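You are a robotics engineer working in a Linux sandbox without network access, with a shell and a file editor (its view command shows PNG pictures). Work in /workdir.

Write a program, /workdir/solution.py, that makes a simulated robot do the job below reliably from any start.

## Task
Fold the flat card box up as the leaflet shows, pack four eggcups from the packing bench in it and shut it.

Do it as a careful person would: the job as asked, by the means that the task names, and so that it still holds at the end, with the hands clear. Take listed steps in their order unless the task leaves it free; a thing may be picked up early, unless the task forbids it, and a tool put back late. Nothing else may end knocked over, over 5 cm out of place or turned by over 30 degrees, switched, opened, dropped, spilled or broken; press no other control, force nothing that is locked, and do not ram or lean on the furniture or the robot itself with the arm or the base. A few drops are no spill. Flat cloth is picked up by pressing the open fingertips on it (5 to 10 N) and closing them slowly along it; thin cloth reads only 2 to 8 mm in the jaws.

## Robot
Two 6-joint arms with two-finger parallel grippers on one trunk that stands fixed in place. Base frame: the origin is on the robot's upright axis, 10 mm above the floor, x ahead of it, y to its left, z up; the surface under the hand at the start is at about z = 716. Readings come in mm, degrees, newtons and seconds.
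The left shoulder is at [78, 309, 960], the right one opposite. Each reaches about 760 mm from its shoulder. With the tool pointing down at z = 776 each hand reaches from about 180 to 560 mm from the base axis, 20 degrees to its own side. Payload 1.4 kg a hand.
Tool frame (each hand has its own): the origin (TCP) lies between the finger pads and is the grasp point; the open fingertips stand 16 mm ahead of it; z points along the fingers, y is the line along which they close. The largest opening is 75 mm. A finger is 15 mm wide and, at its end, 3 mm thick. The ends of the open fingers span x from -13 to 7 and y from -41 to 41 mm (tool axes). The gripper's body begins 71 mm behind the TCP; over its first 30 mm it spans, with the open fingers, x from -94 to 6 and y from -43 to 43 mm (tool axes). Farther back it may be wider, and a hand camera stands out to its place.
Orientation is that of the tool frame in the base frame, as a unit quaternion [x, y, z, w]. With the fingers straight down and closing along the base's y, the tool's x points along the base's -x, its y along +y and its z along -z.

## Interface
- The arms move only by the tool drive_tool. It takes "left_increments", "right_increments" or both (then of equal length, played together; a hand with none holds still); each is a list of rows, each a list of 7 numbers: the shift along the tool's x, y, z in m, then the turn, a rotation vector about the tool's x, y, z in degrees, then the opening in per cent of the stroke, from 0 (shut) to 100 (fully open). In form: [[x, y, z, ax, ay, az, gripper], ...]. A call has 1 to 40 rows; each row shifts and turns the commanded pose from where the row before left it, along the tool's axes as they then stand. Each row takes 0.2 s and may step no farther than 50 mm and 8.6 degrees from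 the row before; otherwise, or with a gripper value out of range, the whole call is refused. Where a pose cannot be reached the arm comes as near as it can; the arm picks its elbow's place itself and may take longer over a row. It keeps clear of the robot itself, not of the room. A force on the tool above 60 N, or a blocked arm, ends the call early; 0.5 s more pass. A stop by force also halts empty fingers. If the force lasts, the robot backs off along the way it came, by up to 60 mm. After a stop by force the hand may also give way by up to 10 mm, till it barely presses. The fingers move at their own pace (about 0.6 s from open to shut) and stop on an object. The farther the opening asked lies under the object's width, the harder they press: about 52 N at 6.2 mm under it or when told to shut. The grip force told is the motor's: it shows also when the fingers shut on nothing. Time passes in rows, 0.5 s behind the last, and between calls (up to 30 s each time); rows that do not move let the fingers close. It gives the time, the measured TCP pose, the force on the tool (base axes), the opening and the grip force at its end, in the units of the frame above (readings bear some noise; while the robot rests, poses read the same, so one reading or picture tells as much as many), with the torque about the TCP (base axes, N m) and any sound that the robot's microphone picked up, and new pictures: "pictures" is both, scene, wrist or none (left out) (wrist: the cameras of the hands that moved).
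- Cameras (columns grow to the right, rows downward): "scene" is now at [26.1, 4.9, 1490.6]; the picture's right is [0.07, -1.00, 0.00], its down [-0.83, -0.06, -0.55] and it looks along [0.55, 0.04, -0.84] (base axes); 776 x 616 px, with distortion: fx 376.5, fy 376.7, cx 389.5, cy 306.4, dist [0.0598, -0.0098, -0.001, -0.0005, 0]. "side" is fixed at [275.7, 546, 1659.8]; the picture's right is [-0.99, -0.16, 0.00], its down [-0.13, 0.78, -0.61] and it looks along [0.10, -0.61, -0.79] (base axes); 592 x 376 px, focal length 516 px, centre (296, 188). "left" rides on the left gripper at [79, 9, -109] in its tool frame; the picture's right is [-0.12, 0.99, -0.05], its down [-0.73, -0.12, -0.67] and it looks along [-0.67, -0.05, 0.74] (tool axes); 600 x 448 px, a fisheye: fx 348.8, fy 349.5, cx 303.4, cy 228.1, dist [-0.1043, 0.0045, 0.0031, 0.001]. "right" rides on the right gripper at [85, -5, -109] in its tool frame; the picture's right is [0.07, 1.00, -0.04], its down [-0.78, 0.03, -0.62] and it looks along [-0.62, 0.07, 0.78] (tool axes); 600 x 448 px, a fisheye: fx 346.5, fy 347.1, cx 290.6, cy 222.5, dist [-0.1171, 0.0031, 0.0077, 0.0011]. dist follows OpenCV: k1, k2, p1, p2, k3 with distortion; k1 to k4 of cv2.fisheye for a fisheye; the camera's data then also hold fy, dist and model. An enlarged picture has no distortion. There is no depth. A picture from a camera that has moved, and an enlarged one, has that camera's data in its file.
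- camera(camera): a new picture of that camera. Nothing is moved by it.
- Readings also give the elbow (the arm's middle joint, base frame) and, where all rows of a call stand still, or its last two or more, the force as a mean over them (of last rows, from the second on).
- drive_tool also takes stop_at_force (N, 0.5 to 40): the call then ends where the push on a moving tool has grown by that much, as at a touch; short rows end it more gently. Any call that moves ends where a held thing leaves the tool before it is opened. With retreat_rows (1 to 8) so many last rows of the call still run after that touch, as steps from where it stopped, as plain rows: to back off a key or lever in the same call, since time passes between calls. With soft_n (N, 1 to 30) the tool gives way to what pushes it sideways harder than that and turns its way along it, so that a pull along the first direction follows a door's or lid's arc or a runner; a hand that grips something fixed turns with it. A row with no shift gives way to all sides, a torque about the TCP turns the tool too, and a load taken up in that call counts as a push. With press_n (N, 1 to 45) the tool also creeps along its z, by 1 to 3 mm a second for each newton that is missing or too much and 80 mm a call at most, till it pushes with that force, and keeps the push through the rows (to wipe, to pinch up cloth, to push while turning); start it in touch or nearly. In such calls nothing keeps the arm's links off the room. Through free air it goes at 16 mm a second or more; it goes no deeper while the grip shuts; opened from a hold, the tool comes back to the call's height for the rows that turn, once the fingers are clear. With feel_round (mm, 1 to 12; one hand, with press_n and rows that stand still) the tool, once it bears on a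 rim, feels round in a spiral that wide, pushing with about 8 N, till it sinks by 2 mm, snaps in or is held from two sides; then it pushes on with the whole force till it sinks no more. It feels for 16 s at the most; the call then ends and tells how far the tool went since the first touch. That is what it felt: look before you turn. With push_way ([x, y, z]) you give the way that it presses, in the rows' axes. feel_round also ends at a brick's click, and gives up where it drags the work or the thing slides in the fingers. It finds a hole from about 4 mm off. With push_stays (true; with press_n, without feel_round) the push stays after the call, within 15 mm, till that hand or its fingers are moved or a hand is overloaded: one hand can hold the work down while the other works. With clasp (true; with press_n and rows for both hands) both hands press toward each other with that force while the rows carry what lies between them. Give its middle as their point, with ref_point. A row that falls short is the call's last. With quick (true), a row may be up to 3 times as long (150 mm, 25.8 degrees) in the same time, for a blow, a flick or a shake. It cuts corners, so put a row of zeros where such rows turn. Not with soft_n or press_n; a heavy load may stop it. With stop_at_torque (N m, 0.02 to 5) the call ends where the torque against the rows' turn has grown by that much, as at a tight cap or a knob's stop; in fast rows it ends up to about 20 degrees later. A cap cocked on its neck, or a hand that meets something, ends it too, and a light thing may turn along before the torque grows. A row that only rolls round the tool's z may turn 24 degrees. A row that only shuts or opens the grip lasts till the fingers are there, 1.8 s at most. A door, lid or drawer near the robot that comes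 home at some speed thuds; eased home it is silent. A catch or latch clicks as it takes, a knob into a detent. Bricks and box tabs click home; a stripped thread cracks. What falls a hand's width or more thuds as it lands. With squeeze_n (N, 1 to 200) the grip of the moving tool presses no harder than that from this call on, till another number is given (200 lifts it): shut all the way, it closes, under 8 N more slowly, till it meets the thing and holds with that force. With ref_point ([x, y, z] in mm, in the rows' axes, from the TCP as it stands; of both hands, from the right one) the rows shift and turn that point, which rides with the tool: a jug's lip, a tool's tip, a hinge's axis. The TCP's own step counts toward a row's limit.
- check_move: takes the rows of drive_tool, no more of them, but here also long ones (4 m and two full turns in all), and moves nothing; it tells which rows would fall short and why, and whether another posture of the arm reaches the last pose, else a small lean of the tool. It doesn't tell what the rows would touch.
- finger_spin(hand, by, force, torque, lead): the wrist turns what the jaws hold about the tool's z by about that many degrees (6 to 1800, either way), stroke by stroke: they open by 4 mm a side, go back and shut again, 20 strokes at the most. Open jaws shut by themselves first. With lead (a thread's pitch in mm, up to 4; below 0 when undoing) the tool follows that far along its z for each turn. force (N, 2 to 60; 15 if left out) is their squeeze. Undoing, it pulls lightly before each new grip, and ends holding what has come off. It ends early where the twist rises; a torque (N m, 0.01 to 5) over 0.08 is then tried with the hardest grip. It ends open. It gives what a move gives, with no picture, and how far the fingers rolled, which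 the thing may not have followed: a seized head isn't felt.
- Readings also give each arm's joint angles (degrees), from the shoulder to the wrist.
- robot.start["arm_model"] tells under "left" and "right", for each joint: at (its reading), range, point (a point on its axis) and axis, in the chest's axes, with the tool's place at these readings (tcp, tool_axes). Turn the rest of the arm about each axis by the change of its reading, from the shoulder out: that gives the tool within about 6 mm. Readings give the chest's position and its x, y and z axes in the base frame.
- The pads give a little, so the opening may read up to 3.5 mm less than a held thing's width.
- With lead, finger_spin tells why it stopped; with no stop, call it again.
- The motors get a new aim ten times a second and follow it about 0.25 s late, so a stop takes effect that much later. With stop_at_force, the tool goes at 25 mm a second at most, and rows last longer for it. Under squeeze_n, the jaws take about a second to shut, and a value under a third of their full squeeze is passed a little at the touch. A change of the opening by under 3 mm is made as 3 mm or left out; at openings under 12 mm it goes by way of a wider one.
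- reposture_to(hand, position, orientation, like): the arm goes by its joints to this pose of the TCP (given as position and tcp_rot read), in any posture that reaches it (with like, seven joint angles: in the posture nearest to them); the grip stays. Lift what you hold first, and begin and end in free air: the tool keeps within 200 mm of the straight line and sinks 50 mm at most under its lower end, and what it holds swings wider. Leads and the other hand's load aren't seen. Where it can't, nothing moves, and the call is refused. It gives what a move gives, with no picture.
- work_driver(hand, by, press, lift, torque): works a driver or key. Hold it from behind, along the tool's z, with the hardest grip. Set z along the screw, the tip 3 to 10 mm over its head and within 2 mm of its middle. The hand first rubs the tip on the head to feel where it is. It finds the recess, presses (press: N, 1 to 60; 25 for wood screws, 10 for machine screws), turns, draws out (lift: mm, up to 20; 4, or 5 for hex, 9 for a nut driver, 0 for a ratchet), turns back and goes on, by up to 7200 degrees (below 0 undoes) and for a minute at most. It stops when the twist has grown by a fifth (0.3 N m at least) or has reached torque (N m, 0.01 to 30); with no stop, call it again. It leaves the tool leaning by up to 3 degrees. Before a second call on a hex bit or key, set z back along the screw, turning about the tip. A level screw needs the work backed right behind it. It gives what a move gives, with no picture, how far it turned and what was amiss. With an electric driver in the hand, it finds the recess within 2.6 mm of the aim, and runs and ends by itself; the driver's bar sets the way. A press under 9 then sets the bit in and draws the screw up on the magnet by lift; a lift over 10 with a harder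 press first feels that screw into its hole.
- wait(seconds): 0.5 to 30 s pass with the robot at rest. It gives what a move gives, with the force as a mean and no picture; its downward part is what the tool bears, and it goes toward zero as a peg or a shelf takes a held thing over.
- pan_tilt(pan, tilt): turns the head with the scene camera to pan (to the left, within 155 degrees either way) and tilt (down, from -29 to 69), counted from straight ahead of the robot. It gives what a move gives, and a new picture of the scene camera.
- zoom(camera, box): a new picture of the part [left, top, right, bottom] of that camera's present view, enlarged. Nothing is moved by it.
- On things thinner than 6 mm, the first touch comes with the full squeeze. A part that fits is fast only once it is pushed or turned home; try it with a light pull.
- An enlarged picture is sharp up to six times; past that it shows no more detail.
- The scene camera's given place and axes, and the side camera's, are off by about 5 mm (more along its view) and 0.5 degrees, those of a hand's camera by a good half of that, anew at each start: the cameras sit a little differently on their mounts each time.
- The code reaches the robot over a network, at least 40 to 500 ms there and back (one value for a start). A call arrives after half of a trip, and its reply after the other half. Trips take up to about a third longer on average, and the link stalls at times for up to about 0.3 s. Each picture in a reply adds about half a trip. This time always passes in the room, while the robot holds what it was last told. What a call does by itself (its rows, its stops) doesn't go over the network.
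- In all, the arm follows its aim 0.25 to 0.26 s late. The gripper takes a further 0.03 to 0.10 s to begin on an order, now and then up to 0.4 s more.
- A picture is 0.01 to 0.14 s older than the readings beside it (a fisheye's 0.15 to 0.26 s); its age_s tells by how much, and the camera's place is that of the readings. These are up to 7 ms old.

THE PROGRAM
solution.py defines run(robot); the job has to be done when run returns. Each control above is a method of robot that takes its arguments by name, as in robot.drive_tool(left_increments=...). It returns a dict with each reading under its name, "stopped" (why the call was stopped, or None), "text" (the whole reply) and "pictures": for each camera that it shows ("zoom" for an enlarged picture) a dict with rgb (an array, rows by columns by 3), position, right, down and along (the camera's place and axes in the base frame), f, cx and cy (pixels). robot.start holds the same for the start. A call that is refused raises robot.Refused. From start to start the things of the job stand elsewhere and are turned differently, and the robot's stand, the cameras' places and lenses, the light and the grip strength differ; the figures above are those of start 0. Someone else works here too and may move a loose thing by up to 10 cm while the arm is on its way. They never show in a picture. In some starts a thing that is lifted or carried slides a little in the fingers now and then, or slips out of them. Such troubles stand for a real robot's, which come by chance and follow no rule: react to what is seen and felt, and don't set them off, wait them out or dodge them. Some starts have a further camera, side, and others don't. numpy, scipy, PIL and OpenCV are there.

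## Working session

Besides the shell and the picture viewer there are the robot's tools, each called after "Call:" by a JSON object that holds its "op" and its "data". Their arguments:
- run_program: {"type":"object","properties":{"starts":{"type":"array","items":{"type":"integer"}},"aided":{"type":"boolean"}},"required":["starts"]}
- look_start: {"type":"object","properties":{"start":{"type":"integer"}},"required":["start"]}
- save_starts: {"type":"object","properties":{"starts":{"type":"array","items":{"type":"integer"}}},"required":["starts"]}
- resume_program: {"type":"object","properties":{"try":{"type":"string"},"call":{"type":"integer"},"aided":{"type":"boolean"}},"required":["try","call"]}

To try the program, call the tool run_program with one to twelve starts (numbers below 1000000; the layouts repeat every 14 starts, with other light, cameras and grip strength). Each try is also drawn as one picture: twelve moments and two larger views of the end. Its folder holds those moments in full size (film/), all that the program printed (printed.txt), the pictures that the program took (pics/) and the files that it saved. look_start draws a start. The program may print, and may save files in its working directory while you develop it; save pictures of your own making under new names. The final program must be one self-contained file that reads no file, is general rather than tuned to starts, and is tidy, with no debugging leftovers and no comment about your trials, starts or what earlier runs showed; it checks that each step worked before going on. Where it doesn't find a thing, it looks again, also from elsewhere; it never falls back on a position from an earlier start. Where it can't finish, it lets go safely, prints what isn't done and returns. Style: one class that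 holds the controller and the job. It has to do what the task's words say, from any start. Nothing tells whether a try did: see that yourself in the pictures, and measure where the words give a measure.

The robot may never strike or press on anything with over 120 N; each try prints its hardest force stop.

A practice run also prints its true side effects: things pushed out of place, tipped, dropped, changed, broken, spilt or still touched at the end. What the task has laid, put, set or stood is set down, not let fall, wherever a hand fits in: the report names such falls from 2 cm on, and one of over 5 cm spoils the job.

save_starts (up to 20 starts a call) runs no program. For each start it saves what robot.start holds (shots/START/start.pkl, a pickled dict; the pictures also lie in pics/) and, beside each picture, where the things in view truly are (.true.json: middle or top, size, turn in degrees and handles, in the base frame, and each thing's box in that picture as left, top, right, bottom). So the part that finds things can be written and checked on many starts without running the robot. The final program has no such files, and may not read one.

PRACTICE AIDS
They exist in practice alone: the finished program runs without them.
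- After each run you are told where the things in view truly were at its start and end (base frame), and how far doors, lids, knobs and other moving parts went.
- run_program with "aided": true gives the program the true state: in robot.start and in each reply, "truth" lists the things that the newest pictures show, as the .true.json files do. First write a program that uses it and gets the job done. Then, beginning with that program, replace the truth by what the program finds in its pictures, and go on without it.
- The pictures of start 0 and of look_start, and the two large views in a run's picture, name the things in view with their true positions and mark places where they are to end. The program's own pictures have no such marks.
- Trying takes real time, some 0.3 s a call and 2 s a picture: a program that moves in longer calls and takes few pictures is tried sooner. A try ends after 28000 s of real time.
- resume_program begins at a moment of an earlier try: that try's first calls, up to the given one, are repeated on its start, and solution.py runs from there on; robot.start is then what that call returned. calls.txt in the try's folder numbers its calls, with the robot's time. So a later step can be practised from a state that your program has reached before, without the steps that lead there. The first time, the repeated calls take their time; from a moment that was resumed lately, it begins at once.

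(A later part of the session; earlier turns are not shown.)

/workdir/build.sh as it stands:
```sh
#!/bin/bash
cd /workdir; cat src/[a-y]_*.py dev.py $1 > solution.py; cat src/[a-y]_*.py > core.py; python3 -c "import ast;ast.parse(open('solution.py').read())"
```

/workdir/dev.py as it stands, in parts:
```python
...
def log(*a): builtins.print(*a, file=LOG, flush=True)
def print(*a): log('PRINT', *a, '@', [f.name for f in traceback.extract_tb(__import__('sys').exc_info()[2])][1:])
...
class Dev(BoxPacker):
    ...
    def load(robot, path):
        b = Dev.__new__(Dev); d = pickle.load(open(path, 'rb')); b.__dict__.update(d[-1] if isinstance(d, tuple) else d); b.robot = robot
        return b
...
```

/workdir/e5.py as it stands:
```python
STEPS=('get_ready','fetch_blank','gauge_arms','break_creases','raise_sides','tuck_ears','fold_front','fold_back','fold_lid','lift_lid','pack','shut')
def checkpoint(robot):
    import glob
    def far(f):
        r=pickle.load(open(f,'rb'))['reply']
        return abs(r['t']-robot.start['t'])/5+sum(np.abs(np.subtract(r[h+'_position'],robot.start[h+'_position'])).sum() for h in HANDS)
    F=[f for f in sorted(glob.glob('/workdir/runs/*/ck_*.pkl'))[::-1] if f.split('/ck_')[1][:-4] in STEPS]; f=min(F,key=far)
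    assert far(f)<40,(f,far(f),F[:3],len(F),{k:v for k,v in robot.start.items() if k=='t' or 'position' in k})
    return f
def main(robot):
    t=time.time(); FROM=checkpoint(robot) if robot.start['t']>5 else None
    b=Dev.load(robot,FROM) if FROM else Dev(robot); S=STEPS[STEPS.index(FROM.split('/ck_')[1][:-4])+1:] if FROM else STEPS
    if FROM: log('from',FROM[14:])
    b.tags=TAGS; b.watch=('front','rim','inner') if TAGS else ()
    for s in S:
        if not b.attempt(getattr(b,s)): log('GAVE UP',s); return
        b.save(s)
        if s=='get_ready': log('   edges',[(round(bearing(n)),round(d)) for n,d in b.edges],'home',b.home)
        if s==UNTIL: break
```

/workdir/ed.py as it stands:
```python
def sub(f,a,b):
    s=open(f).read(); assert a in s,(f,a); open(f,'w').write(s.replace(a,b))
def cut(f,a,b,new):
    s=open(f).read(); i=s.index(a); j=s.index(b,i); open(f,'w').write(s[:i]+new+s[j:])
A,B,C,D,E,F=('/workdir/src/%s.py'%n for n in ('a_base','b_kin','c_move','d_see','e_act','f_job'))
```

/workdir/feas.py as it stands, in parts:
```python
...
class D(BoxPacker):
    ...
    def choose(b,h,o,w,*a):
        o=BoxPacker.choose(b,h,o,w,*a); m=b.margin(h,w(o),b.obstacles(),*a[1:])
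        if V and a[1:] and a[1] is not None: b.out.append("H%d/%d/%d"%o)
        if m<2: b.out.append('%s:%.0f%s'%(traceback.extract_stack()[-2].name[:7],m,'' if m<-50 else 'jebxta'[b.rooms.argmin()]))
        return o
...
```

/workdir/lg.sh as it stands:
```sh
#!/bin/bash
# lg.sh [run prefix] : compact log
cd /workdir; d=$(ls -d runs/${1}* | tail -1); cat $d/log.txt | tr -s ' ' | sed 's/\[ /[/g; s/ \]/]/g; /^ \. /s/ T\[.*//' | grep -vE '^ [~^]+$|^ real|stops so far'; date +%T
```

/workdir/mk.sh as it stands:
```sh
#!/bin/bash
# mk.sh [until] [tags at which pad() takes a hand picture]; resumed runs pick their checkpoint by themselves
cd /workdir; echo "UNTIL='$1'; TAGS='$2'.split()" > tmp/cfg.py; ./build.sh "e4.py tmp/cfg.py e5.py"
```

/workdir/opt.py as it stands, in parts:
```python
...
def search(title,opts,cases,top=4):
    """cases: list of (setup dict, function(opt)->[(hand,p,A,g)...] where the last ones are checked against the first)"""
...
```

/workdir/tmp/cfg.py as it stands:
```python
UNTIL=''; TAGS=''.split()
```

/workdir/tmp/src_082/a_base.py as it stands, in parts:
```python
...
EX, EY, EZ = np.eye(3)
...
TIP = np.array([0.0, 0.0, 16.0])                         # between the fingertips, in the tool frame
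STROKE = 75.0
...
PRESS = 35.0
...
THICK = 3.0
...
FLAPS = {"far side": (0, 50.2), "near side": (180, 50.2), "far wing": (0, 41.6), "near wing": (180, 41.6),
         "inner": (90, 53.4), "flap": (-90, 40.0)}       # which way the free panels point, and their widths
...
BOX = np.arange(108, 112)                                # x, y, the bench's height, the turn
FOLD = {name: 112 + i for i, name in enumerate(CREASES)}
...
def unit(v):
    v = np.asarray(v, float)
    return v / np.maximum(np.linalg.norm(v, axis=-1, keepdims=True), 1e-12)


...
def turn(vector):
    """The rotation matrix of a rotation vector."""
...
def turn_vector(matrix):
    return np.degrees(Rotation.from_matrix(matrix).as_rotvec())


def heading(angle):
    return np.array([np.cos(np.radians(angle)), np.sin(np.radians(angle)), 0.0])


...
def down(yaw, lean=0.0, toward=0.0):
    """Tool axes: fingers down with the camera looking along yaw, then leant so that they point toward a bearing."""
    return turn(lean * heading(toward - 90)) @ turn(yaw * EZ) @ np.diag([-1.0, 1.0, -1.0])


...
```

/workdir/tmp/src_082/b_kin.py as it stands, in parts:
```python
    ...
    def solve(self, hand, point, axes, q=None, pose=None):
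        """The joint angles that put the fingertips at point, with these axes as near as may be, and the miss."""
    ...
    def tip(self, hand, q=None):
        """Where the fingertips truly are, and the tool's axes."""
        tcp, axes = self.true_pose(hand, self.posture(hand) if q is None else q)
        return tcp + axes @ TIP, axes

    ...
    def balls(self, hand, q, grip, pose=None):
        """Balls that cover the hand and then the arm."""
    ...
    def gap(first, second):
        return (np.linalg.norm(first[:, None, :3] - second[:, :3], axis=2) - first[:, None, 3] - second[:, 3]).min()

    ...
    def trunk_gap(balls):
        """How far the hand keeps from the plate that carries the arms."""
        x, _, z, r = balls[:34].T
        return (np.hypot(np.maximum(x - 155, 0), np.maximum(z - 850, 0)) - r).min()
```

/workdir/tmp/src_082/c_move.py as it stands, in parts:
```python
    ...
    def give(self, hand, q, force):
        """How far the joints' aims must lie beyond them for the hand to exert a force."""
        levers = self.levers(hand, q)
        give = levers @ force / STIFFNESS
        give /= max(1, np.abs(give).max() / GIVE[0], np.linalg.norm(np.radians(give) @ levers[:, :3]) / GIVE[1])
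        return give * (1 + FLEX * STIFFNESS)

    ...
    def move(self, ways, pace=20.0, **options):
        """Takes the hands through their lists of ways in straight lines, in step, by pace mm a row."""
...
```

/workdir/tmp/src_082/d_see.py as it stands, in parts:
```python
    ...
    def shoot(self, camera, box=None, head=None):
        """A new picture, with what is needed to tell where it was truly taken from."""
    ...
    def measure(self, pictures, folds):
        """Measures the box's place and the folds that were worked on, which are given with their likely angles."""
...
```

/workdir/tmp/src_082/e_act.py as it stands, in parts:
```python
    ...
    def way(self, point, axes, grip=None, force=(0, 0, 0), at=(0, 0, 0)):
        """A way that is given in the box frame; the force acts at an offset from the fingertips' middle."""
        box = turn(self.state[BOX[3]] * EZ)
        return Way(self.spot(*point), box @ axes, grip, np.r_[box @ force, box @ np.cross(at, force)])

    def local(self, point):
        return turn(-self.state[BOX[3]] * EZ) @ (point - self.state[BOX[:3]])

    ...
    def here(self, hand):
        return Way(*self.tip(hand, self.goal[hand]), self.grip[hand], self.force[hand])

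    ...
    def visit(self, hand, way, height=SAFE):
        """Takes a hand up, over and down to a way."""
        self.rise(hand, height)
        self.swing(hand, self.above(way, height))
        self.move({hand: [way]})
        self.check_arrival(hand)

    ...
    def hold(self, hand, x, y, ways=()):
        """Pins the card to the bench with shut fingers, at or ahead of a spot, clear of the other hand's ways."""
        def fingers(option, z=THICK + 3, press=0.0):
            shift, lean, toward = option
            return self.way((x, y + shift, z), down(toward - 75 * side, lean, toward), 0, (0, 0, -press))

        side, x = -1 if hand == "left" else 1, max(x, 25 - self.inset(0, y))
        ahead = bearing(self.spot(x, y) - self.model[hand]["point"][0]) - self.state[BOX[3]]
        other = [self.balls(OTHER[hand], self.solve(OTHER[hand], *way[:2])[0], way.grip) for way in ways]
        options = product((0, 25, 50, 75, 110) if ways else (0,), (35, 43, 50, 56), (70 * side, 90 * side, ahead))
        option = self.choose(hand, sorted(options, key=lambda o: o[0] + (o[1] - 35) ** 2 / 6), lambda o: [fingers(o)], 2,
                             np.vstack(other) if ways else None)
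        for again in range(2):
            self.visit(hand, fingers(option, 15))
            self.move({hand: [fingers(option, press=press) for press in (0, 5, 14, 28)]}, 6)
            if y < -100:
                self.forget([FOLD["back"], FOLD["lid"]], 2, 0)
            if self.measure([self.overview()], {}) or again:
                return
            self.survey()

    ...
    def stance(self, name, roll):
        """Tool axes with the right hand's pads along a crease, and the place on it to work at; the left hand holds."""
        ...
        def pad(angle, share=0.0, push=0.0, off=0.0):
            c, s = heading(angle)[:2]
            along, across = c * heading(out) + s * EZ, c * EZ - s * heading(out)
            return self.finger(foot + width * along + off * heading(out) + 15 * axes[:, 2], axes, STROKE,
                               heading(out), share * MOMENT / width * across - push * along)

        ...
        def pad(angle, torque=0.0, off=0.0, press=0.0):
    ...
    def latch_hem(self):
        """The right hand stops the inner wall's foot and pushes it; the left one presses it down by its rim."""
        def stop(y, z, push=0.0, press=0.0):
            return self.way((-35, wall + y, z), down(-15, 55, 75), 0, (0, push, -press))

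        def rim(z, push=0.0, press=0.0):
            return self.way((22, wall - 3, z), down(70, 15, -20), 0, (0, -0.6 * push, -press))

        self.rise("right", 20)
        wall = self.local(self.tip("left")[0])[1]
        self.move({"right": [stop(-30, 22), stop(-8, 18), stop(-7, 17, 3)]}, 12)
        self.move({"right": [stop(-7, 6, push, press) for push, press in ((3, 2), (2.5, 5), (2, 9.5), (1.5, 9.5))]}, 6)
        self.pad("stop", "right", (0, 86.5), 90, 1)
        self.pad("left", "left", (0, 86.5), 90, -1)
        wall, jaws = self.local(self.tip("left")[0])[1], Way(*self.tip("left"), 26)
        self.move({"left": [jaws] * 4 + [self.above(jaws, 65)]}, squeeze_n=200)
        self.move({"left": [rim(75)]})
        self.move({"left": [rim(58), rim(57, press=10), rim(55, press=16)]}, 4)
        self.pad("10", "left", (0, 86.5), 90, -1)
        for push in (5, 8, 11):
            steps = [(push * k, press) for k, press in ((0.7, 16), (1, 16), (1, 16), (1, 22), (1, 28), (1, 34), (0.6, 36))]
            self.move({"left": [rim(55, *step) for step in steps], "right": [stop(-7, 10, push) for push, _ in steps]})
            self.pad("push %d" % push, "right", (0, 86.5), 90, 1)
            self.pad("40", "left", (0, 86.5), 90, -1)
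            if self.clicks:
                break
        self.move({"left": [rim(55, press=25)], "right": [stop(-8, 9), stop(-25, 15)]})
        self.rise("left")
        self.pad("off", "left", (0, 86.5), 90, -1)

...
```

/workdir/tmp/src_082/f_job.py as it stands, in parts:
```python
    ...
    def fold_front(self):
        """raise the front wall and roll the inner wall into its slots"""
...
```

```bash
cd /workdir && cat > e8.py <<'EOF'
def main(robot):
    b=Dev.load(robot,checkpoint(robot)); b.tags='s shut stop 10 push 40'.split(); b.watch=('front','rim','inner','far front ear','near front ear','far side','near side')
    try: b.fold_front()
    except RuntimeError as e: log(e)
EOF
./build.sh "e4.py tmp/cfg.py e5.py e8.py"
```

```text
(no output)
```

Call:
{"op": "resume_program", "data": {"try": "082_start148", "call": 382, "aided": true}}

```text
start 148: the program ran to its end; ended at 1219 s after 52 calls; force stops 0; side effects: cup box inner is still touched; picture: runs/083_start148/film.png
truly, at the start (base frame, mm): flat card box middle [409.0, -245.0, 728.0], turned 153.0 degrees; eggcup middle [378.0, 153.0, 743.0], turned 60.0 degrees; flat card box inside top [409.0, -247.0, 729.0], turned 153.0 degrees; eggcup middle [514.0, 126.0, 743.0], turned -157.0 degrees; eggcup middle [514.0, 28.0, 743.0], turned 123.0 degrees; eggcup middle [370.0, -7.0, 743.0], turned -33.0 degrees; flat card box right side middle [314.0, -197.0, 728.0], turned to -0.0 degrees (shut 90.0, open 0.0); flat card box right front ear middle [364.0, -97.0, 728.0], turned to -0.0 degrees (shut 90.0, open 0.0); flat card box right back ear middle [264.0, -297.0, 728.0], turned to 0.0 degrees (shut 90.0, open 0.0); paperweight middle [395.0, 716.0, 772.0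], turned 2.0 degrees; folded green t-shirt middle [347.0, 727.0, 756.0]; flat card box front wall middle [460.0, -145.0, 728.0], turned to -0.0 degrees (shut 90.0, open 0.0); folded green t-shirt middle [354.0, 722.0, 736.0]; flat card box back wall middle [359.0, -346.0, 728.0], turned to -0.0 degrees (shut 90.0, open 0.0); flat card box wall top middle [473.0, -119.0, 728.0], turned to -0.0 degrees (shut 90.0, open 0.0); flat card box inner wall middle [486.0, -94.0, 728.0], turned to -0.0 degrees (shut 90.0, open 0.0)
truly, at the end (base frame, mm): flat card box middle [393.0, -16.0, 728.0], turned -178.0 degrees; eggcup middle [601.0, 289.0, 743.0], turned 155.0 degrees; flat card box inside top [393.0, -17.0, 730.0], turned -178.0 degrees; eggcup middle [599.0, 213.0, 743.0], turned -157.0 degrees; eggcup middle [598.0, 138.0, 743.0], turned 105.0 degrees; eggcup middle [614.0, 58.0, 743.0], turned 12.0 degrees; flat card box right front ear middle [338.0, 66.0, 754.0], turned to 89.4 degrees (shut 90.0, open 0.0); flat card box wall top middle [391.0, 70.0, 781.0], turned to 56.6 degrees (shut 90.0, open 0.0); flat card box inner wall middle [391.0, 55.0, 761.0], turned to 96.3 degrees (shut 90.0, open 0.0); flat card box right side middle [311.0, -18.0, 754.0], turned to 88.3 degrees (shut 90.0, open 0.0); flat card box front wall middle [391.0, 72.0, 754.0], turned to 87.8 degrees (shut 90.0, open 0.0); flat card box left front ear middle [444.0, 70.0, 754.0], turned to 89.4 degrees (shut 90.0, open 0.0); flat card box right back ear middle [342.0, -103.0, 754.0], turned to 85.6 degrees (shut 90.0, open 0.0); flat card box left side middle [476.0, -13.0, 754.0], turned to 88.2 degrees (shut 90.0, open 0.0); flat card box back wall middle [397.0, -128.0, 728.0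], turned to -0.0 degrees (shut 90.0, open 0.0); flat card box left back ear middle [450.0, -101.0, 754.0], turned to 82.3 degrees (shut 90.0, open 0.0)
truly, parts that move: flat card box right side turns from 90 (shut) to 0 (open) degrees: -0 at the start, -0 to 158.6 on the way, 88.3 at the end; flat card box right front ear turns from 90 (shut) to 0 (open) degrees: -0 at the start, -71.1 to 145 on the way, 89.4 at the end; flat card box right back ear turns from 90 (shut) to 0 (open) degrees: 0 at the start, -71 to 147.4 on the way, 85.6 at the end; flat card box front wall turns from 90 (shut) to 0 (open) degrees: -0 at the start, -0.1 to 90.6 on the way, 87.8 at the end; flat card box back wall turns from 90 (shut) to 0 (open) degrees: -0 at the start, -0.8 to 0.2 on the way, -0 at the end; flat card box wall top turns from 90 (shut) to 0 (open) degrees: -0 at the start, -0 to 69.5 on the way, 56.6 at the end; flat card box inner wall turns from 90 (shut) to 0 (open) degrees: -0 at the start, -0.6 to 125.7 on the way, 96.3 at the end; flat card box lid flap turns from 90 (shut) to 0 (open) degrees: 0 at the start, 0 to 55.5 on the way, 27.1 at the end
```

```bash
cd /workdir; tr -s ' ' < runs/083*/log.txt | cut -c1-200 | tail -22
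```

```text
 . 397 broken u 39.5 v 6 z 46.8 Fu 0.8 Fv -0.1 Fz -1.6 g 2.1 54 T[393 -15 728 2 t0] front=25.2 rim=10.1 inner=85.6 FFE=85.8 NFE=84.5 FS=84.8 NS=87.7
 . 398 up u 19.8 v 6 z 73.0 Fu -1.3 Fv 0.6 Fz 1.5 g 2.1 54 T[393 -15 728 2 t0] front=60.2 rim=1.7 inner=45.8 FFE=85.8 NFE=86.2 FS=84.8 NS=87.0
 . 399 off u -1.8 v 8 z 105.2 Fu 0.1 Fv -0.3 Fz -0.2 g 60.4 0 T[393 -15 728 2 t0] front=45.3 rim=1.5 inner=48.7 FFE=85.8 NFE=84.5 FS=84.8 NS=87.0
403 LOOK s156/203 l64/116 [397.2 -12.8 2.6] err [4.6 2.6 0.2] front=46(45) inner=49(49) 
 . 407 s 0 u 29.2 v -14 z 72.5 Fu -1.3 Fv -0.1 Fz -0.8 g 46.9 0 T[393 -15 728 2 t0] front=51.7 rim=1.5 inner=48.7 FFE=85.8 NFE=84.8 FS=84.8 NS=86.8
 . 409 s 4 u -23.8 v -11 z 50.4 Fu -1.1 Fv -1.5 Fz -6.5 g 29.2 0 T[393 -15 728 2 t0] front=90.5 rim=11.3 inner=103.0 FFE=90.6 NFE=90.1 FS=84.6 NS=86.4
 . 412 shut u -12.3 v -13 z 32.9 Fu 0.1 Fv -0.7 Fz -7.4 g 12.2 28 T[393 -15 728 2 t0] front=90.5 rim=44.4 inner=124.3 FFE=89.9 NFE=89.9 FS=87.1 NS=87.1
 . 415 shut u -8.0 v -8 z 6.9 Fu 0.3 Fv -0.6 Fz -4.5 g 8.4 38 T[393 -15 728 2 t0] front=90.5 rim=57.6 inner=121.7 FFE=90.0 NFE=90.0 FS=87.8 NS=87.9
 !! gap 11 trunk 76
 !! gap 13 trunk 75
 . 419 stop u -8.2 v 36 z 5.9 Fu -0.2 Fv 0.0 Fz -8.4 g 0.0 42 T[393 -15 729 2 t0] front=90.5 rim=59.1 inner=120.4 FFE=90.0 NFE=90.0 FS=87.9 NS=87.9
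 . 419 left u -7.7 v -8 z 6.9 Fu 0.3 Fv -0.6 Fz -4.4 g 8.4 38 T[393 -15 729 2 t0] front=90.5 rim=59.1 inner=120.4 FFE=90.0 NFE=90.0 FS=87.9 NS=87.9
 !! gap 14 trunk 75
 . 423 10 u -6.1 v -21 z 55.6 Fu 0.1 Fv 0.0 Fz -16.3 g 0.0 37 T[393 -15 728 2 t0] front=90.3 rim=67.7 inner=110.4 FFE=89.8 NFE=89.8 FS=88.2 NS=88.2
 . 425 push 5 u -7.4 v 38 z 6.9 Fu 0.5 Fv 0.2 Fz 1.1 g 0.0 41 T[393 -15 728 2 t0] front=90.1 rim=69.2 inner=109.0 FFE=89.7 NFE=89.7 FS=88.3 NS=88.3
 . 426 40 u -8.5 v -17 z 50.3 Fu 0.6 Fv 1.6 Fz -29.7 g 0.0 37 T[393 -15 728 2 t0] front=90.1 rim=69.3 inner=109.0 FFE=89.7 NFE=89.7 FS=88.3 NS=88.3
 . 428 push 8 u -7.2 v 38 z 9.1 Fu 2.6 Fv 0.1 Fz 1.0 g 0.0 42 T[393 -15 728 2 t0] front=90.2 rim=69.0 inner=109.3 FFE=89.8 NFE=89.8 FS=88.3 NS=88.3
 . 429 40 u -8.4 v -17 z 50.4 Fu -0.8 Fv 1.4 Fz -31.8 g 0.0 38 T[393 -15 728 2 t0] front=90.2 rim=69.0 inner=109.3 FFE=89.8 NFE=89.8 FS=88.3 NS=88.3
 . 431 push 11 u -7.0 v 38 z 9.9 Fu 4.1 Fv 0.0 Fz 1.3 g 0.0 42 T[393 -15 728 2 t0] front=90.5 rim=68.7 inner=109.7 FFE=90.0 NFE=90.0 FS=88.3 NS=88.3
 . 432 40 u -8.5 v -17 z 50.4 Fu -1.9 Fv 1.5 Fz -32.9 g 0.0 37 T[393 -15 728 2 t0] front=90.5 rim=68.7 inner=109.7 FFE=90.0 NFE=90.0 FS=88.3 NS=88.3
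 . 434 off u -5.9 v -24 z 85.1 Fu 0.0 Fv -0.0 Fz -1.0 g 0.0 37 T[393 -16 728 2 t0] front=87.8 rim=56.6 inner=96.3 FFE=89.4 NFE=89.4 FS=88.2 NS=88.3
the tabs have not clicked into their slots
```

```bash
cd /workdir && cat > tmp/f3.py <<'EOF'
import feas
from feas import *
for x,y,th in ((398,-5,0),(366,-5,0),(400,8,5),(400,-22,-5),(366,-22,5)):
    b=D(R); b.out=[]; b.state[BOX]=(x,y,722,th); b.home=np.array([x,y,th]); b.edges=[(heading(7),200)]
    o=[]
    for px,ax in ((22,(70,15,-20)),(-10,(70,15,-20)),(-30,(70,15,-20)),(-30,(70,25,-20)),(-30,(60,20,-30))):
        r=b.way((-35, 78, 8), down(-15, 55, 75), 0, (0, 8, 0)); l=b.way((px, 80, 55), down(*ax), 0, (0, -6, -28))
        ql=b.solve('left',*l[:2])[0]; qr=b.solve('right',*r[:2])[0]
        L,Rr=b.balls('left',ql,0),b.balls('right',qr,0); La,Ra=b.balls('left',ql+b.give('left',ql,l.force),0),b.balls('right',qr+b.give('right',qr,r.force),0)
        o.append('| g%.0f aim%.0f t%.0f j%.0f'%(b.gap(L,Rr),b.gap(La,Ra),b.trunk_gap(La),np.abs(b.model['left']['range']-(ql+b.give('left',ql,l.force))[:,None]).min()))
    print(x,y,th,*o)
EOF
./mk.sh; ./py tmp/f3.py; cat g1.py | head -30; ./lg.sh 082_start150 | sed -n '/checkpoint break_creases/,$p' | head -14 | cut -c1-250
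```

```text
398 -5 0 | g37 aim3 t118 j23 | g28 aim-8 t89 j20 | g24 aim-8 t72 j19 | g24 aim18 t31 j20 | g24 aim15 t46 j30
366 -5 0 | g35 aim8 t89 j20 | g28 aim-2 t61 j18 | g24 aim-3 t44 j16 | g24 aim20 t4 j16 | g24 aim19 t17 j27
400 8 5 | g40 aim7 t120 j19 | g28 aim-1 t92 j16 | g24 aim-3 t75 j14 | g24 aim19 t33 j15 | g24 aim18 t46 j26
400 -22 -5 | g35 aim-4 t119 j26 | g28 aim-15 t91 j24 | g24 aim-14 t73 j23 | g24 aim17 t34 j24 | g24 aim12 t50 j35
366 -22 5 | g40 aim6 t91 j12 | g28 aim6 t63 j9 | g24 aim3 t46 j6 | g24 aim24 t6 j7 | g24 aim24 t17 j18
import pickle
from core import *
np.set_printoptions(precision=0,suppress=True)
b=BoxPacker.__new__(BoxPacker); b.__dict__.update(pickle.load(open('runs/076_start143/ck_tuck_ears.pkl','rb')))
def aimed(h,w):
    q,m=b.solve(h,w.point,w.axes); return b.balls(h,q+b.give(h,q,w.force),0),q,m
wall=88
def G(lx,la,rx,ra,push,press):
    L,ql,ml=aimed('left',b.way((lx,wall,55),la,0,(0,-.6*push,-press))); R,qr,mr=aimed('right',b.way((rx,wall-7,9),ra,0,(0,push,0)))
    return b.gap(L,R),b.trunk_gap(R),ql,qr,ml+mr
print('old',[round(G(14,down(0,10,0),-35,down(-15,55,75),*f)[0]) for f in ((0,0),(5,34),(11,34),(6.6,36),(14,28),(14,34))])
for ra in ((-15,55,75),(165,55,75),(75,55,75),(75,45,75),(30,55,75)):
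  for la in ((-90,10,0),(-90,25,0),(-90,0,0),(-70,10,0),(70,10,0),(80,10,-10),(-90,15,-90),(70,20,-20)):
    r=[G(25,down(*la),-35,down(*ra),*f) for f in ((0,0),(5,34),(10,34))]
    print(ra,la,[round(x[0]) for x in r],'trunk',round(r[0][1]),r[0][2][3:],r[0][3][3:],round(r[0][4],1))
== checkpoint break_creases call 274 t 640.1 T[395 -10 729 0 t0] inner=16.9? flap=24.8 FS=22.6? FW=22.1 NS=81.5 NW=23.1
276 LOOK s290/294 [390.7 -7.1 0.3] err [-4.3 2.9 0.3] 
 >> 279 left hand out of reach, approached as far as the arm can: row 7 (row 7: the arm would meet the robot's body; short by 17.0 mm and 3.0 degrees)
PRINT While folding the far side: a move was cut short: left hand out of reach, approached as far as the arm can @ ['<lambda>', 'bend', 'stance', 'hold', 'move', 'play', 'play']
286 LOOK s282/294 r121/133 [390.5 -6.9 0.3] err [-3.9 2.7 -0.] FS=24(23) FFE=-2(0) FBE=-4(0) 
288 LOOK s287/294 [390.4 -6.9 0.3] err [-3.6 3.1 0.3] 
 >> 291 left hand out of reach, approached as far as the arm can: row 7 (row 7: the arm would meet the robot's body; short by 28.0 mm and 6.0 degrees)
PRINT While folding the far side: a move was cut short: left hand out of reach, approached as far as the arm can @ ['<lambda>', 'bend', 'stance', 'hold', 'move', 'play', 'play']
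298 LOOK s274/294 r116/134 [390.5 -7. 0.3] err [-3.9 2.6 -0.] FS=26(23) FFE=-4(0) FBE=-10(0) 
300 LOOK s278/294 [390.2 -7. 0.3] err [-3.8 3. 0.3] 
 >> 303 left hand out of reach, approached as far as the arm can: row 7 (row 7: the arm would meet the robot's body; short by 21.0 mm and 4.0 degrees)
PRINT While folding the far side: a move was cut short: left hand out of reach, approached as far as the arm can @ ['<lambda>', 'bend', 'stance', 'hold', 'move', 'play', 'play']
310 LOOK s282/294 r120/130 [390.5 -7.1 0.3] err [-3.9 2.5 -0.] FS=23(23) FFE=-2(0) FBE=-3(0) 
312 LOOK s287/294 [390.3 -7.2 0.3] err [-3.7 2.8 0.3] 
```

```bash
cd /workdir && grep -h ">>" runs/082_start148/log.txt | cut -c1-200; cat > tmp/f4.py <<'EOF'
import feas,glob
from feas import *
np.set_printoptions(precision=0,suppress=True)
for f in sorted(glob.glob('/workdir/runs/08[2]*/ck_break_creases.pkl')+glob.glob('/workdir/runs/076*/ck_break_creases.pkl')):
    b=D(R); d=pickle.load(open(f,'rb')); b.__dict__.update(d); b.out=[]
    if b.state[FOLD['far side']]>84: continue
    got=[]
    ch=b.choose
    def c(h,*a):
        o=ch(h,*a); got.append(o); return o
    b.choose=c
    b.stance('far side',0)
    q=b.solve('left',b.aim['left'][0]+b.aim['left'][1]@TIP,b.aim['left'][1],b.goal['left'],b.chain)[0]
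    B=b.balls('left',q,0); x,_,z,r=B.T; g=np.hypot(np.maximum(x-155,0),np.maximum(z-850,0))-r; i=g[:34].argmin()
    print(f[14:26],b.state[BOX],'NS %.0f'%b.state[FOLD['near side']],np.array(got[-1]),'gap %.0f'%g[i],i,B[i],'q',q,[o for o in b.out if 'AIM' not in o])
EOF
./py tmp/f4.py
```

```text
   >> 267 left hand out of reach, approached as far as the arm can: row 7 (row 7: the arm would meet the robot's body; short by 12.0 mm and 2.0 degrees)
   >> 279 left hand out of reach, approached as far as the arm can: row 7 (row 7: the arm would meet the robot's body; short by 21.0 mm and 4.0 degrees)
076_start140 [395.  -9. 723.  -0.] NS 28 [ 25  35 -70] gap 3 24 [182. 127. 777.  24.] q [ 31.  49. 128.   1.  82.  37.] []
076_start141 [386.  -9. 729.  -1.] NS 62 [ 25  35 -70] gap 17 24 [196. 132. 791.  24.] q [ 28.  48. 126.   5.  81.  37.] []
076_start142 [386. -10. 727.  -1.] NS 70 [ 25  43 -70] gap -7 24 [172. 143. 774.  24.] q [ 29.  49. 134.  -9.  77.  35.] []
076_start143 [384. -16. 722.   1.] NS 70 [ 25  43 -70] gap -7 24 [172. 136. 769.  24.] q [ 29.  50. 133. -10.  77.  38.] []
076_start144 [389.  -2. 720.   1.] NS 23 [ 25  43 -70] gap 1 24 [180. 146. 765.  24.] q [ 27.  51. 131.  -7.  79.  35.] []
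076_start146 [396. -10. 721.   1.] NS 66 [ 25  43 -70] gap 4 24 [183. 139. 766.  24.] q [ 27.  51. 130.  -6.  79.  37.] []
082_start147 [397.  -7. 733.   1.] NS 29 [ 25  43 -70] gap 16 24 [195. 142. 777.  24.] q [ 26.  50. 128.  -2.  78.  35.] []
082_start148 [399. -13. 731.   3.] NS 22 [ 25  35 -70] gap -5 24 [174. 123. 787.  24.] q [ 33.  47. 129.   4.  85.  40.] []
082_start149 [401.  -2. 732.   0.] NS 15 [ 25  35 -70] gap 21 24 [200. 130. 791.  24.] q [ 28.  48. 124.   7.  82.  37.] []
082_start150 [391.  -7. 739.   0.] NS 82 [ 25  43 -70] gap -22 24 [157. 149. 792.  24.] q [ 28.  43. 140. -10.  76.  37.] []
082_start152 [395. -11. 736.  -0.] NS 80 [ 25  43 -70] gap 11 24 [190. 150. 782.  24.] q [ 26.  48. 130.  -2.  77.  32.] []
082_start153 [391.  -8. 736.   2.] NS 69 [ 25  43 -70] gap 3 24 [182. 149. 777.  24.] q [ 26.  48. 132.  -5.  78.  34.] []
```

```bash
cd /workdir && cat > tmp/ed1.py <<'EOF'
from ed import *
sub(E,'''        option = self.choose(hand, sorted(options, key=lambda o: o[0] + (o[1] - 35) ** 2 / 6), lambda o: [fingers(o)], 2,
                             np.vstack(other) if ways else None)''','''        option = self.choose(hand, sorted(options, key=lambda o: o[0] + (o[1] - 35) ** 2 / 6),
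                             lambda o: [fingers(o, press=28)], 2, np.vstack(other) if ways else None)''')
EOF
./py tmp/ed1.py; ./mk.sh; ./py tmp/f4.py; V=1 ./py feas.py 398,-5,0 370,-5,0
```

```text
076_start140 [395.  -9. 723.  -0.] NS 28 [ 50  35 -90] gap 53 24 [232. 174. 775.  24.] q [ 26.  53. 116.  10.  76.  12.] []
076_start141 [386.  -9. 729.  -1.] NS 62 [ 50  35 -90] gap 67 24 [246. 182. 788.  24.] q [ 23.  52. 114.  15.  75.  11.] []
076_start142 [386. -10. 727.  -1.] NS 70 [ 50  35 -90] gap 51 24 [230. 180. 784.  24.] q [ 26.  51. 118.  11.  75.  10.] []
076_start143 [384. -16. 722.   1.] NS 70 [ 50  35 -90] gap 49 24 [228. 173. 779.  24.] q [ 26.  52. 117.   9.  75.  12.] []
076_start144 [389.  -2. 720.   1.] NS 23 [ 50  35 -90] gap 60 24 [239. 184. 778.  24.] q [ 24.  53. 115.  12.  76.   9.] []
076_start146 [396. -10. 721.   1.] NS 66 [ 50  35 -90] gap 62 24 [241. 177. 778.  24.] q [ 25.  54. 114.  13.  77.  11.] []
082_start147 [397.  -7. 733.   1.] NS 29 [ 50  35 -90] gap 75 24 [254. 181. 789.  24.] q [ 24.  53. 111.  17.  75.   9.] []
082_start148 [399. -13. 731.   3.] NS 22 [ 25  43 -90] gap 37 24 [216. 158. 771.  24.] q [ 28.  53. 120.   4.  74.  18.] []
082_start149 [401.  -2. 732.   0.] NS 15 [ 25  43 -90] gap 64 24 [243. 170. 773.  24.] q [ 24.  55. 114.  10.  72.  14.] []
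082_start150 [391.  -7. 739.   0.] NS 82 [ 50  35 -90] gap 38 24 [217. 184. 798.  24.] q [ 25.  46. 123.   9.  75.  11.] []
082_start152 [395. -11. 736.  -0.] NS 80 [ 50  35 -90] gap 74 24 [253. 188. 792.  24.] q [ 24.  52. 112.  17.  75.   6.] []
082_start153 [391.  -8. 736.   2.] NS 69 [ 50  43 -90] gap 59 24 [238. 200. 773.  24.] q [ 21.  52. 119.   7.  70.   7.] []
398.0 -5.0 0.0 prise:AIM28 prise:AIM28 prise:-1t prise:AIM16 prise:AIM16 H50/35/-90 H25/43/-70 view:AIM26 view:AIM25 hold:1x H25/35/-90 H0/43/-53 H0/43/-70 hold:1x
370.0 -5.0 0.0 prise:-4t prise:AIM5 prise:AIM5 prise:-4t prise:AIM9 prise:AIM9 H50/35/-90 H50/35/-70 latch_h:AIM24 hold:1x H110/35/-90 H25/35/-70 H0/43/-90 hold:1x
```

```bash
cd /workdir && cat > tmp/ed1.py <<'EOF'
from ed import *
sub(E,"return self.way((22, wall - 3, z), down(70, 15, -20), 0, (0, -0.6 * push, -press))","return self.way((-20, wall - 3, z), down(62, 20, -28), 0, (0, -0.7 * push, -press))")
cut(E,'''        self.move({"left": [rim(58), rim(57, press=10)''','''            self.pad("push %d"''','''        self.move({"left": [rim(58), rim(57, press=4), rim(56, press=8)]}, 4)
        self.pad("10", "left", (0, 86.5), 90, -1)
        for push in (7, 9, 11):
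            steps = list(zip(push * np.array([0.5, 0.8, 1, 1, 1, 1, 1, 1, 0.8, 0.5]), (8, 8, 8, 8, 11, 15, 20, 26, 30, 30)))
            self.move({"left": [rim(55, *step) for step in steps], "right": [stop(-5, 10, push) for push, _ in steps]})
''')
sub(E,'''[rim(55, press=25)], "right"''','''[rim(55, press=20)], "right"''')
EOF
cat ed.py; ./py tmp/ed1.py; sed -n '/def latch_hem/,/def swing_back/p' src/e_act.py | tail -20; ./lg.sh 082_start151 | head -40 | cut -c1-170;  ./lg.sh 082_start149 | sed -n '/checkpoint gauge_arms/,/checkpoint break_creases/p' | tail -32| cut -c1-170
```

```text
def sub(f,a,b):
    s=open(f).read(); assert a in s,(f,a); open(f,'w').write(s.replace(a,b))
def cut(f,a,b,new):
    s=open(f).read(); i=s.index(a); j=s.index(b,i); open(f,'w').write(s[:i]+new+s[j:])
A,B,C,D,E,F=('/workdir/src/%s.py'%n for n in ('a_base','b_kin','c_move','d_see','e_act','f_job'))
        self.move({"right": [stop(-7, 6, push, press) for push, press in ((3, 2), (2.5, 5), (2, 9.5), (1.5, 9.5))]}, 6)
        self.pad("stop", "right", (0, 86.5), 90, 1)
        self.pad("left", "left", (0, 86.5), 90, -1)
        wall, jaws = self.local(self.tip("left")[0])[1], Way(*self.tip("left"), 26)
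        self.move({"left": [jaws] * 4 + [self.above(jaws, 65)]}, squeeze_n=200)
        self.move({"left": [rim(75)]})
        self.move({"left": [rim(58), rim(57, press=4), rim(56, press=8)]}, 4)
        self.pad("10", "left", (0, 86.5), 90, -1)
        for push in (7, 9, 11):
            steps = list(zip(push * np.array([0.5, 0.8, 1, 1, 1, 1, 1, 1, 0.8, 0.5]), (8, 8, 8, 8, 11, 15, 20, 26, 30, 30)))
            self.move({"left": [rim(55, *step) for step in steps], "right": [stop(-5, 10, push) for push, _ in steps]})
            self.pad("push %d" % push, "right", (0, 86.5), 90, 1)
            self.pad("40", "left", (0, 86.5), 90, -1)
            if self.clicks:
                break
        self.move({"left": [rim(55, press=20)], "right": [stop(-8, 9), stop(-25, 15)]})
        self.rise("left")
        self.pad("off", "left", (0, 86.5), 90, -1)

    def swing_back(self, end):
 mount right [-2.3 1.5 0.8 -0. -0.1 0.]
24 cal r189/190 r71/72 r147/148 r187/197 r178/185 r127/130 [535.8 -51.8 729.3 -19.1] T[537 -54 730 -19 t0] lid=0.0
34 cal l100/104 l83/84 l147/149 l229/231 [533.2 -51.4 729.1 -18.9] T[537 -54 730 -19 t0] lid=0.0?
38 LOOK s336/341 [532.8 -51.5 -18.8] err [-4.2 2.5 0.2] 
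49 carry [537. 189.] [400. 384.] True
60 carry [456. 208.] [334. 426.] True
71 carry [380. 289.] [478. 360.] True
82 carry [335. 108.] [532. 420.] True
== checkpoint get_ready call 82 t 161.0 T[537 -54 730 -19 t0] 
 edges [(-3, 258), (-92, -493)] home [398. -5. 0.]
87 LOOK r134/140 [531.5 -51.7 -18.9] err [-5.5 2.3 -0.1] 
 . 89 pinched u 52.3 v 37 z -5.7 Fu -3.4 Fv 0.8 Fz -33.2 g 60.7 14
 . 90 a 28 u -31.4 v 43 z -2.1 Fu -2.1 Fv -1.8 Fz -31.7 g 0.0 44
 . 93 pinched u 50.3 v 36 z -5.8 Fu -3.4 Fv 0.8 Fz -33.2 g 57.0 3
 . 94 a 46 u -30.3 v 38 z 3.1 Fu 0.1 Fv -2.0 Fz -23.4 g 0.0 0
100 LOOK s336/341 r251/257 [542.2 -58.5 -16.9] err [-6.6 4.1 0.1] NS=1(0) 
 choose prise right (-1, 10, np.int64(25)) room -4 joint-4
104 LOOK r131/137 [542. -60.1 -17.1] err [-6.8 2.5 -0.2] 
 . 106 pinched u 50.5 v 37 z -5.1 Fu -3.5 Fv 0.5 Fz -34.4 g 57.0 14
 . 107 a 28 u -23.1 v 42 z -1.5 Fu -2.6 Fv -1.5 Fz -31.6 g 0.0 29
 . 110 pinched u 51.4 v 37 z -5.6 Fu -3.5 Fv 0.8 Fz -33.9 g 53.4 4
 . 111 a 42 u -49.2 v 34 z 2.8 Fu 0.4 Fv -2.6 Fz -26.9 g 0.0 18
117 LOOK s337/341 r252/259 [558.2 -71.1 -15.7] err [-8.4 5.9 0.] NS=1(0) 
 choose prise right (-1, 10, np.int64(25)) room -28 
121 LOOK r132/139 [558.2 -71.7 -15.6] err [-8.4 5.3 0.1] 
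 . 123 pinched u 53.8 v 37 z -5.9 Fu -3.5 Fv 0.7 Fz -35.0 g 56.8 15
 . 124 a 28 u 9.7 v 44 z 6.2 Fu -3.1 Fv -1.5 Fz -30.3 g 47.8 27
 . 127 pinched u 50.0 v 38 z -5.9 Fu -3.3 Fv 0.5 Fz -34.2 g 53.8 1
 . 128 a 38 u -2.8 v 38 z 3.3 Fu -2.9 Fv -0.7 Fz -25.5 g 0.0 44
134 LOOK s337/341 r269/277 [569. -80.7 -14.2] err [-9.8 7.3 0.1] NS=1(0) 
 choose prise right (1, 0, np.int64(25)) room -57 
PRINT While folding the near side: the right hand cannot reach [454. -119. 815.] @ ['act', 'prise', 'visit', 'swing']
138 LOOK s338/341 r184/187 [569.5 -80.8 -14.2] err [-9.3 7.2 0.1] NS=1(0) 
PRINT While trying to slide the blank between the hands: the near side does not stay folded @ ['fetch_blank', 'break_crease', 'fold']
 choose prise right (1, 0, np.int64(25)) room -56 
PRINT While folding the near side: the right hand cannot reach [455. -119. 815.] @ ['act', 'prise', 'visit', 'swing']
142 LOOK s335/341 r184/189 [569.8 -80.8 -14.2] err [-9. 7.2 0.1] NS=0(0) 
 choose prise right (1, 0, np.int64(25)) room -56 
PRINT While folding the near side: the right hand cannot reach [455. -119. 814.] @ ['act', 'prise', 'visit', 'swing']
146 LOOK s336/341 r186/191 [569.8 -80.8 -14.2] err [-9. 7.2 0.1] NS=1(0) 
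 . 228 pinched u 42.5 v -3 z 1.2 Fu -4.4 Fv 0.3 Fz -35.4 g 53.6 12
 . 229 a 28 u 40.6 v -2 z 20.5 Fu -5.5 Fv 0.7 Fz -33.3 g 51.3 18
 . 232 pinched u 44.7 v -3 z 1.6 Fu -4.4 Fv 0.1 Fz -36.7 g 58.4 10
 . 233 a 50 u 29.4 v -0 z 37.3 Fu -3.2 Fv 0.4 Fz -25.4 g 49.9 12
239 LOOK s327/339 r132/140 [405.1 -2.7 -1.8] err [8.1 4.6 0.2] flap=26(30) 
243 LOOK r87/95 [404.9 -2.7 -1.7] err [7.7 4.7 0.2] 
 . 245 pinched u 58.4 v 3 z -0.9 Fu -4.1 Fv 0.3 Fz -36.4 g 70.2 17
 . 246 a 28 u -10.8 v 1 z 8.2 Fu -3.4 Fv -1.5 Fz -31.6 g 0.0 39
 . 249 pinched u 55.7 v 3 z 1.7 Fu -4.3 Fv -0.3 Fz -36.1 g 65.1 11
PRINT While folding the near side: the right hand cannot reach [313. -40. 752.] @ ['act', 'prise', 'move']
257 LOOK s327/340 r216/225 [416.9 -3.6 -2.] err [7.9 4.8 -0.1] NS=2(1) 
261 LOOK r92/100 [417.5 -3.2 -1.9] err [8.5 5.2 0.] 
 . 263 pinched u 55.1 v 27 z 1.6 Fu -4.3 Fv -0.0 Fz -36.9 g 62.1 23
 . 264 a 28 u 49.9 v 24 z 27.7 Fu -4.7 Fv -0.1 Fz -32.6 g 60.3 22
 . 267 pinched u 58.2 v 29 z 1.8 Fu -4.3 Fv -0.3 Fz -35.9 g 68.3 11
PRINT While folding the near side: the right hand cannot reach [325. -65. 752.] @ ['act', 'prise', 'move']
275 LOOK s330/341 r223/234 [420. -3.5 -1.4] err [7.8 4.7 -0.] NS=10(10) 
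279 LOOK r94/101 [420.5 -2.8 -1.2] err [8.3 5.4 0.2] 
 . 281 pinched u 55.0 v 27 z 1.7 Fu -4.4 Fv 0.0 Fz -37.3 g 63.2 16
 . 282 a 28 u 48.1 v 24 z 28.1 Fu -4.4 Fv 0.1 Fz -33.5 g 59.1 22
 . 285 pinched u 57.2 v 27 z 1.6 Fu -4.4 Fv -0.3 Fz -35.9 g 67.6 11
PRINT While folding the near side: the right hand cannot reach [329. -66. 752.] @ ['act', 'prise', 'move']
293 LOOK s324/341 r216/230 [423.8 -2.9 -0.9] err [7.8 4.7 -0.] NS=15(15) 
293 drag [398. -5. 0.]
303 LOOK s317/338 [404.3 -3. 0.4] err [7.3 5. 0.4] FS=51() 
307 LOOK r64/70 [404.4 0.3 0.6] err [7.8 7.9 0.3] 
 . 309 pinched u 51.8 v -1 z 1.1 Fu -4.3 Fv 0.0 Fz -38.0 g 59.1 15
 . 310 a 28 u 43.6 v 1 z 22.0 Fu -4.2 Fv -0.0 Fz -36.3 g 50.6 17
 . 313 pinched u 50.3 v -0 z 1.1 Fu -4.3 Fv -0.3 Fz -39.3 g 57.5 14
 . 314 a 50 u 30.4 v 1 z 36.2 Fu -3.1 Fv -0.2 Fz -22.9 g 47.1 10
320 LOOK s328/339 r199/225 [400.8 -2.4 0.4] err [8.2 5. 0.1] NW=27(28) 
== checkpoint break_creases call 320 t 838.0 T[393 -7 733 0 t0] inner=25.2? flap=29.9 FS=54.1 FW=24.2 NS=15.4 NW=28.5
```

```bash
cd /workdir && cat > pr.py <<'EOF'
import re,glob,sys
for d in sorted(g for a in sys.argv[1:] for g in glob.glob('runs/%s_*'%a)):
    out=[];cur=[]
    for l in open(d+'/log.txt'):
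        m=re.match(r'\s+\. \d+ (pinched|a \d+) u (\S+) v (\S+) z (\S+) Fu (\S+) Fv (\S+) Fz (\S+) g (\S+) (\d+)',l)
        if m: cur.append(m.groups())
        elif 'LOOK s' in l and cur:
            r=re.findall(r'(\w+)=(-?\d+)\((-?\d*)\)',l); x=re.search(r'\[\s*([\d.]+)',l)[1]
            bad=any(float(c[7])<20 for c in cur) or int(r[0][1])<15
            out.append('%s=%s'%r[0][:2]+('' if not bad else '!x%s '%x[:3]+' '.join('%s(u%.0f z%.0f g%.0f/%s)'%(c[0][0],float(c[1]),float(c[3]),float(c[7]),c[8]) for c in cur)+'\n      '))
            cur=[]
    print(d[5:],*out)
EOF
./py pr.py 076 082
```

```text
076_start140 FS=22 FS=30 FS=43 FS=67!x367 p(u34 z-4 g43/18) a(u6 z2 g9/3) p(u53 z-4 g67/13) a(u-4 z8 g3/17)
       inner=23 FW=24 flap=24 NS=28 NW=26
076_start141 NS=18 NS=29 NS=31 NS=33 NS=63!x502 p(u45 z-1 g48/22) a(u5 z6 g3/28) p(u58 z-1 g65/12) a(u1 z8 g3/16)
       inner=22 FS=22 FW=22 flap=24
076_start142 NS=21 NS=29 NS=32 NS=36 NS=70!x508 p(u46 z-2 g46/21) a(u8 z3 g2/31) p(u56 z-2 g62/14) a(u0 z10 g9/12)
       inner=22 FS=24 FW=24 flap=25
076_start143 NS=20 NS=29 NS=66!x483 p(u50 z-3 g53/2) a(u4 z5 g2/27) p(u50 z-3 g58/1) a(u2 z8 g3/18)
       inner=18 FS=22 FW=21 flap=20
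076_start144 FS=22 FS=31 FS=41 FS=58!x343 p(u44 z-4 g55/10) a(u2 z4 g10/27)
       inner=24 FW=22 flap=17 NS=23 NW=18
076_start145 FS=25 FS=33 FS=38 FS=28 FS=39 FS=40 FS=43 FS=59
076_start146 NS=21 NS=32 NS=65!x449 p(u50 z-1 g53/9) a(u12 z8 g7/16) p(u55 z-1 g60/9) a(u0 z10 g2/32)
       inner=20 FS=22 FW=23 flap=26 NW=21
082_start147 FS=23 FS=49 inner=22 FW=26 flap=23 NS=29 NW=25
082_start148 FS=23 FS=48 inner=20 FW=23 flap=25 NS=22 NW=20
082_start149 FS=28 FS=54 inner=23 FW=24 flap=26 NS=2!x416 p(u58 z-1 g70/17) a(u-11 z8 g0/39) p(u56 z2 g65/11)
       NS=10!x420 p(u55 z2 g62/23) a(u50 z28 g60/22) p(u58 z2 g68/11)
       NS=15 NW=27
082_start150 NS=26 NS=42 NS=83!x512 p(u40 z-6 g68/7) a(u-13 z12 g16/6)
       inner=18 FS=20 FW=22 flap=23 NW=22
082_start151 NS=1!x542 p(u52 z-6 g61/14) a(u-31 z-2 g0/44) p(u50 z-6 g57/3) a(u-30 z3 g0/0)
       NS=1!x558 p(u50 z-5 g57/14) a(u-23 z-2 g0/29) p(u51 z-6 g53/4) a(u-49 z3 g0/18)
       NS=1!x569 p(u54 z-6 g57/15) a(u10 z6 g48/27) p(u50 z-6 g54/1) a(u-3 z3 g0/44)
      
082_start152 NS=20 NS=38 NS=80!x467 p(u46 z-2 g68/7) a(u-7 z13 g15/5)
       inner=17 FS=22 FW=22 flap=19 NW=21
082_start153 NS=22 NS=33 NS=69!x497 p(u44 z-5 g62/10) a(u-5 z11 g14/6)
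       inner=22 FS=20 FW=22 flap=26
```

```bash
cd /workdir; cat > e9.py <<'EOF'
def main(robot):
    b=Dev.load(robot,checkpoint(robot)); name='near side'; b.watch=(name,); b.tags=['x']; hand='right'; crease=(-81.5,-40); self=b
    def jaws(option, angle, spare=None, press=0.0, share=0.8, lift=0.0):
        flip, tilt, along = option
        span = (back + width * heading(angle)[0]) * heading(out) + (width * heading(angle)[1] - THICK) * EZ
        grip = min(STROKE, np.linalg.norm(span) + (spare or 0))
        axes = turn(np.degrees(np.arcsin(unit(span)[2])) * heading(out - 90)) @ down(out + 90 * flip, tilt, out + 90 * flip)
        foot = np.r_[crease, THICK + lift + 7 * np.sin(np.radians(tilt))] + along * heading(out + 90) - back * heading(out)
        return self.way(foot + grip / 2 * unit(span), axes, 0 if spare is None else grip,
                        -press * (EZ + 0.12 * (spare is None) * heading(out)), -share * span / 2)
    out,width=FLAPS[name]; back=14
    option = self.choose(hand, [(f, t, a) for t in (0, 5, 10) for f in (1, -1) for a in (0, -25, 25)], lambda o: [jaws(o, 0, 8, PRESS, 0.5, 15), jaws(o, 42, 8)], -1)
    log(option)
    def P(t):
        b.pad('x '+t,hand,crease,out); log('      tilt err',turn(-b.state[BOX[3]]*EZ)@turn_vector(b.tip(hand)[1]@b.here(hand).axes.T),'pos',b.local(b.tip(hand)[0])-b.local(b.here(hand).point),'give',b.give(hand,b.goal[hand],b.force[hand]))
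    self.visit(hand, jaws(option, 20, 8, lift=40)); self.move({hand: [jaws(option, 0, 10, lift=22)]}); self.measure([self.shoot(hand)], {})
    self.move({hand: [jaws(option, -1, 8, press, 0) for press in (0, 3, 5)]},5); P('touch')
    self.move({hand: [jaws(option, -1, 7, k * PRESS, 0.5 * k) for k in (0.4, 0.7, 1)]}, 5); P('press')
    self.move({hand: [jaws(option, -1, None, PRESS, 0.5)] * 4}, 5, squeeze_n=21); P('pinch')
    for a in (0,4,8,12,18,28):
        self.move({hand: [jaws(option, a, None, PRESS)]},1.5); P('a%d'%a)
        if b.reply['right_opening']<20: break
EOF
./build.sh "e4.py tmp/cfg.py e5.py e9.py"
```

```text
(no output)
```

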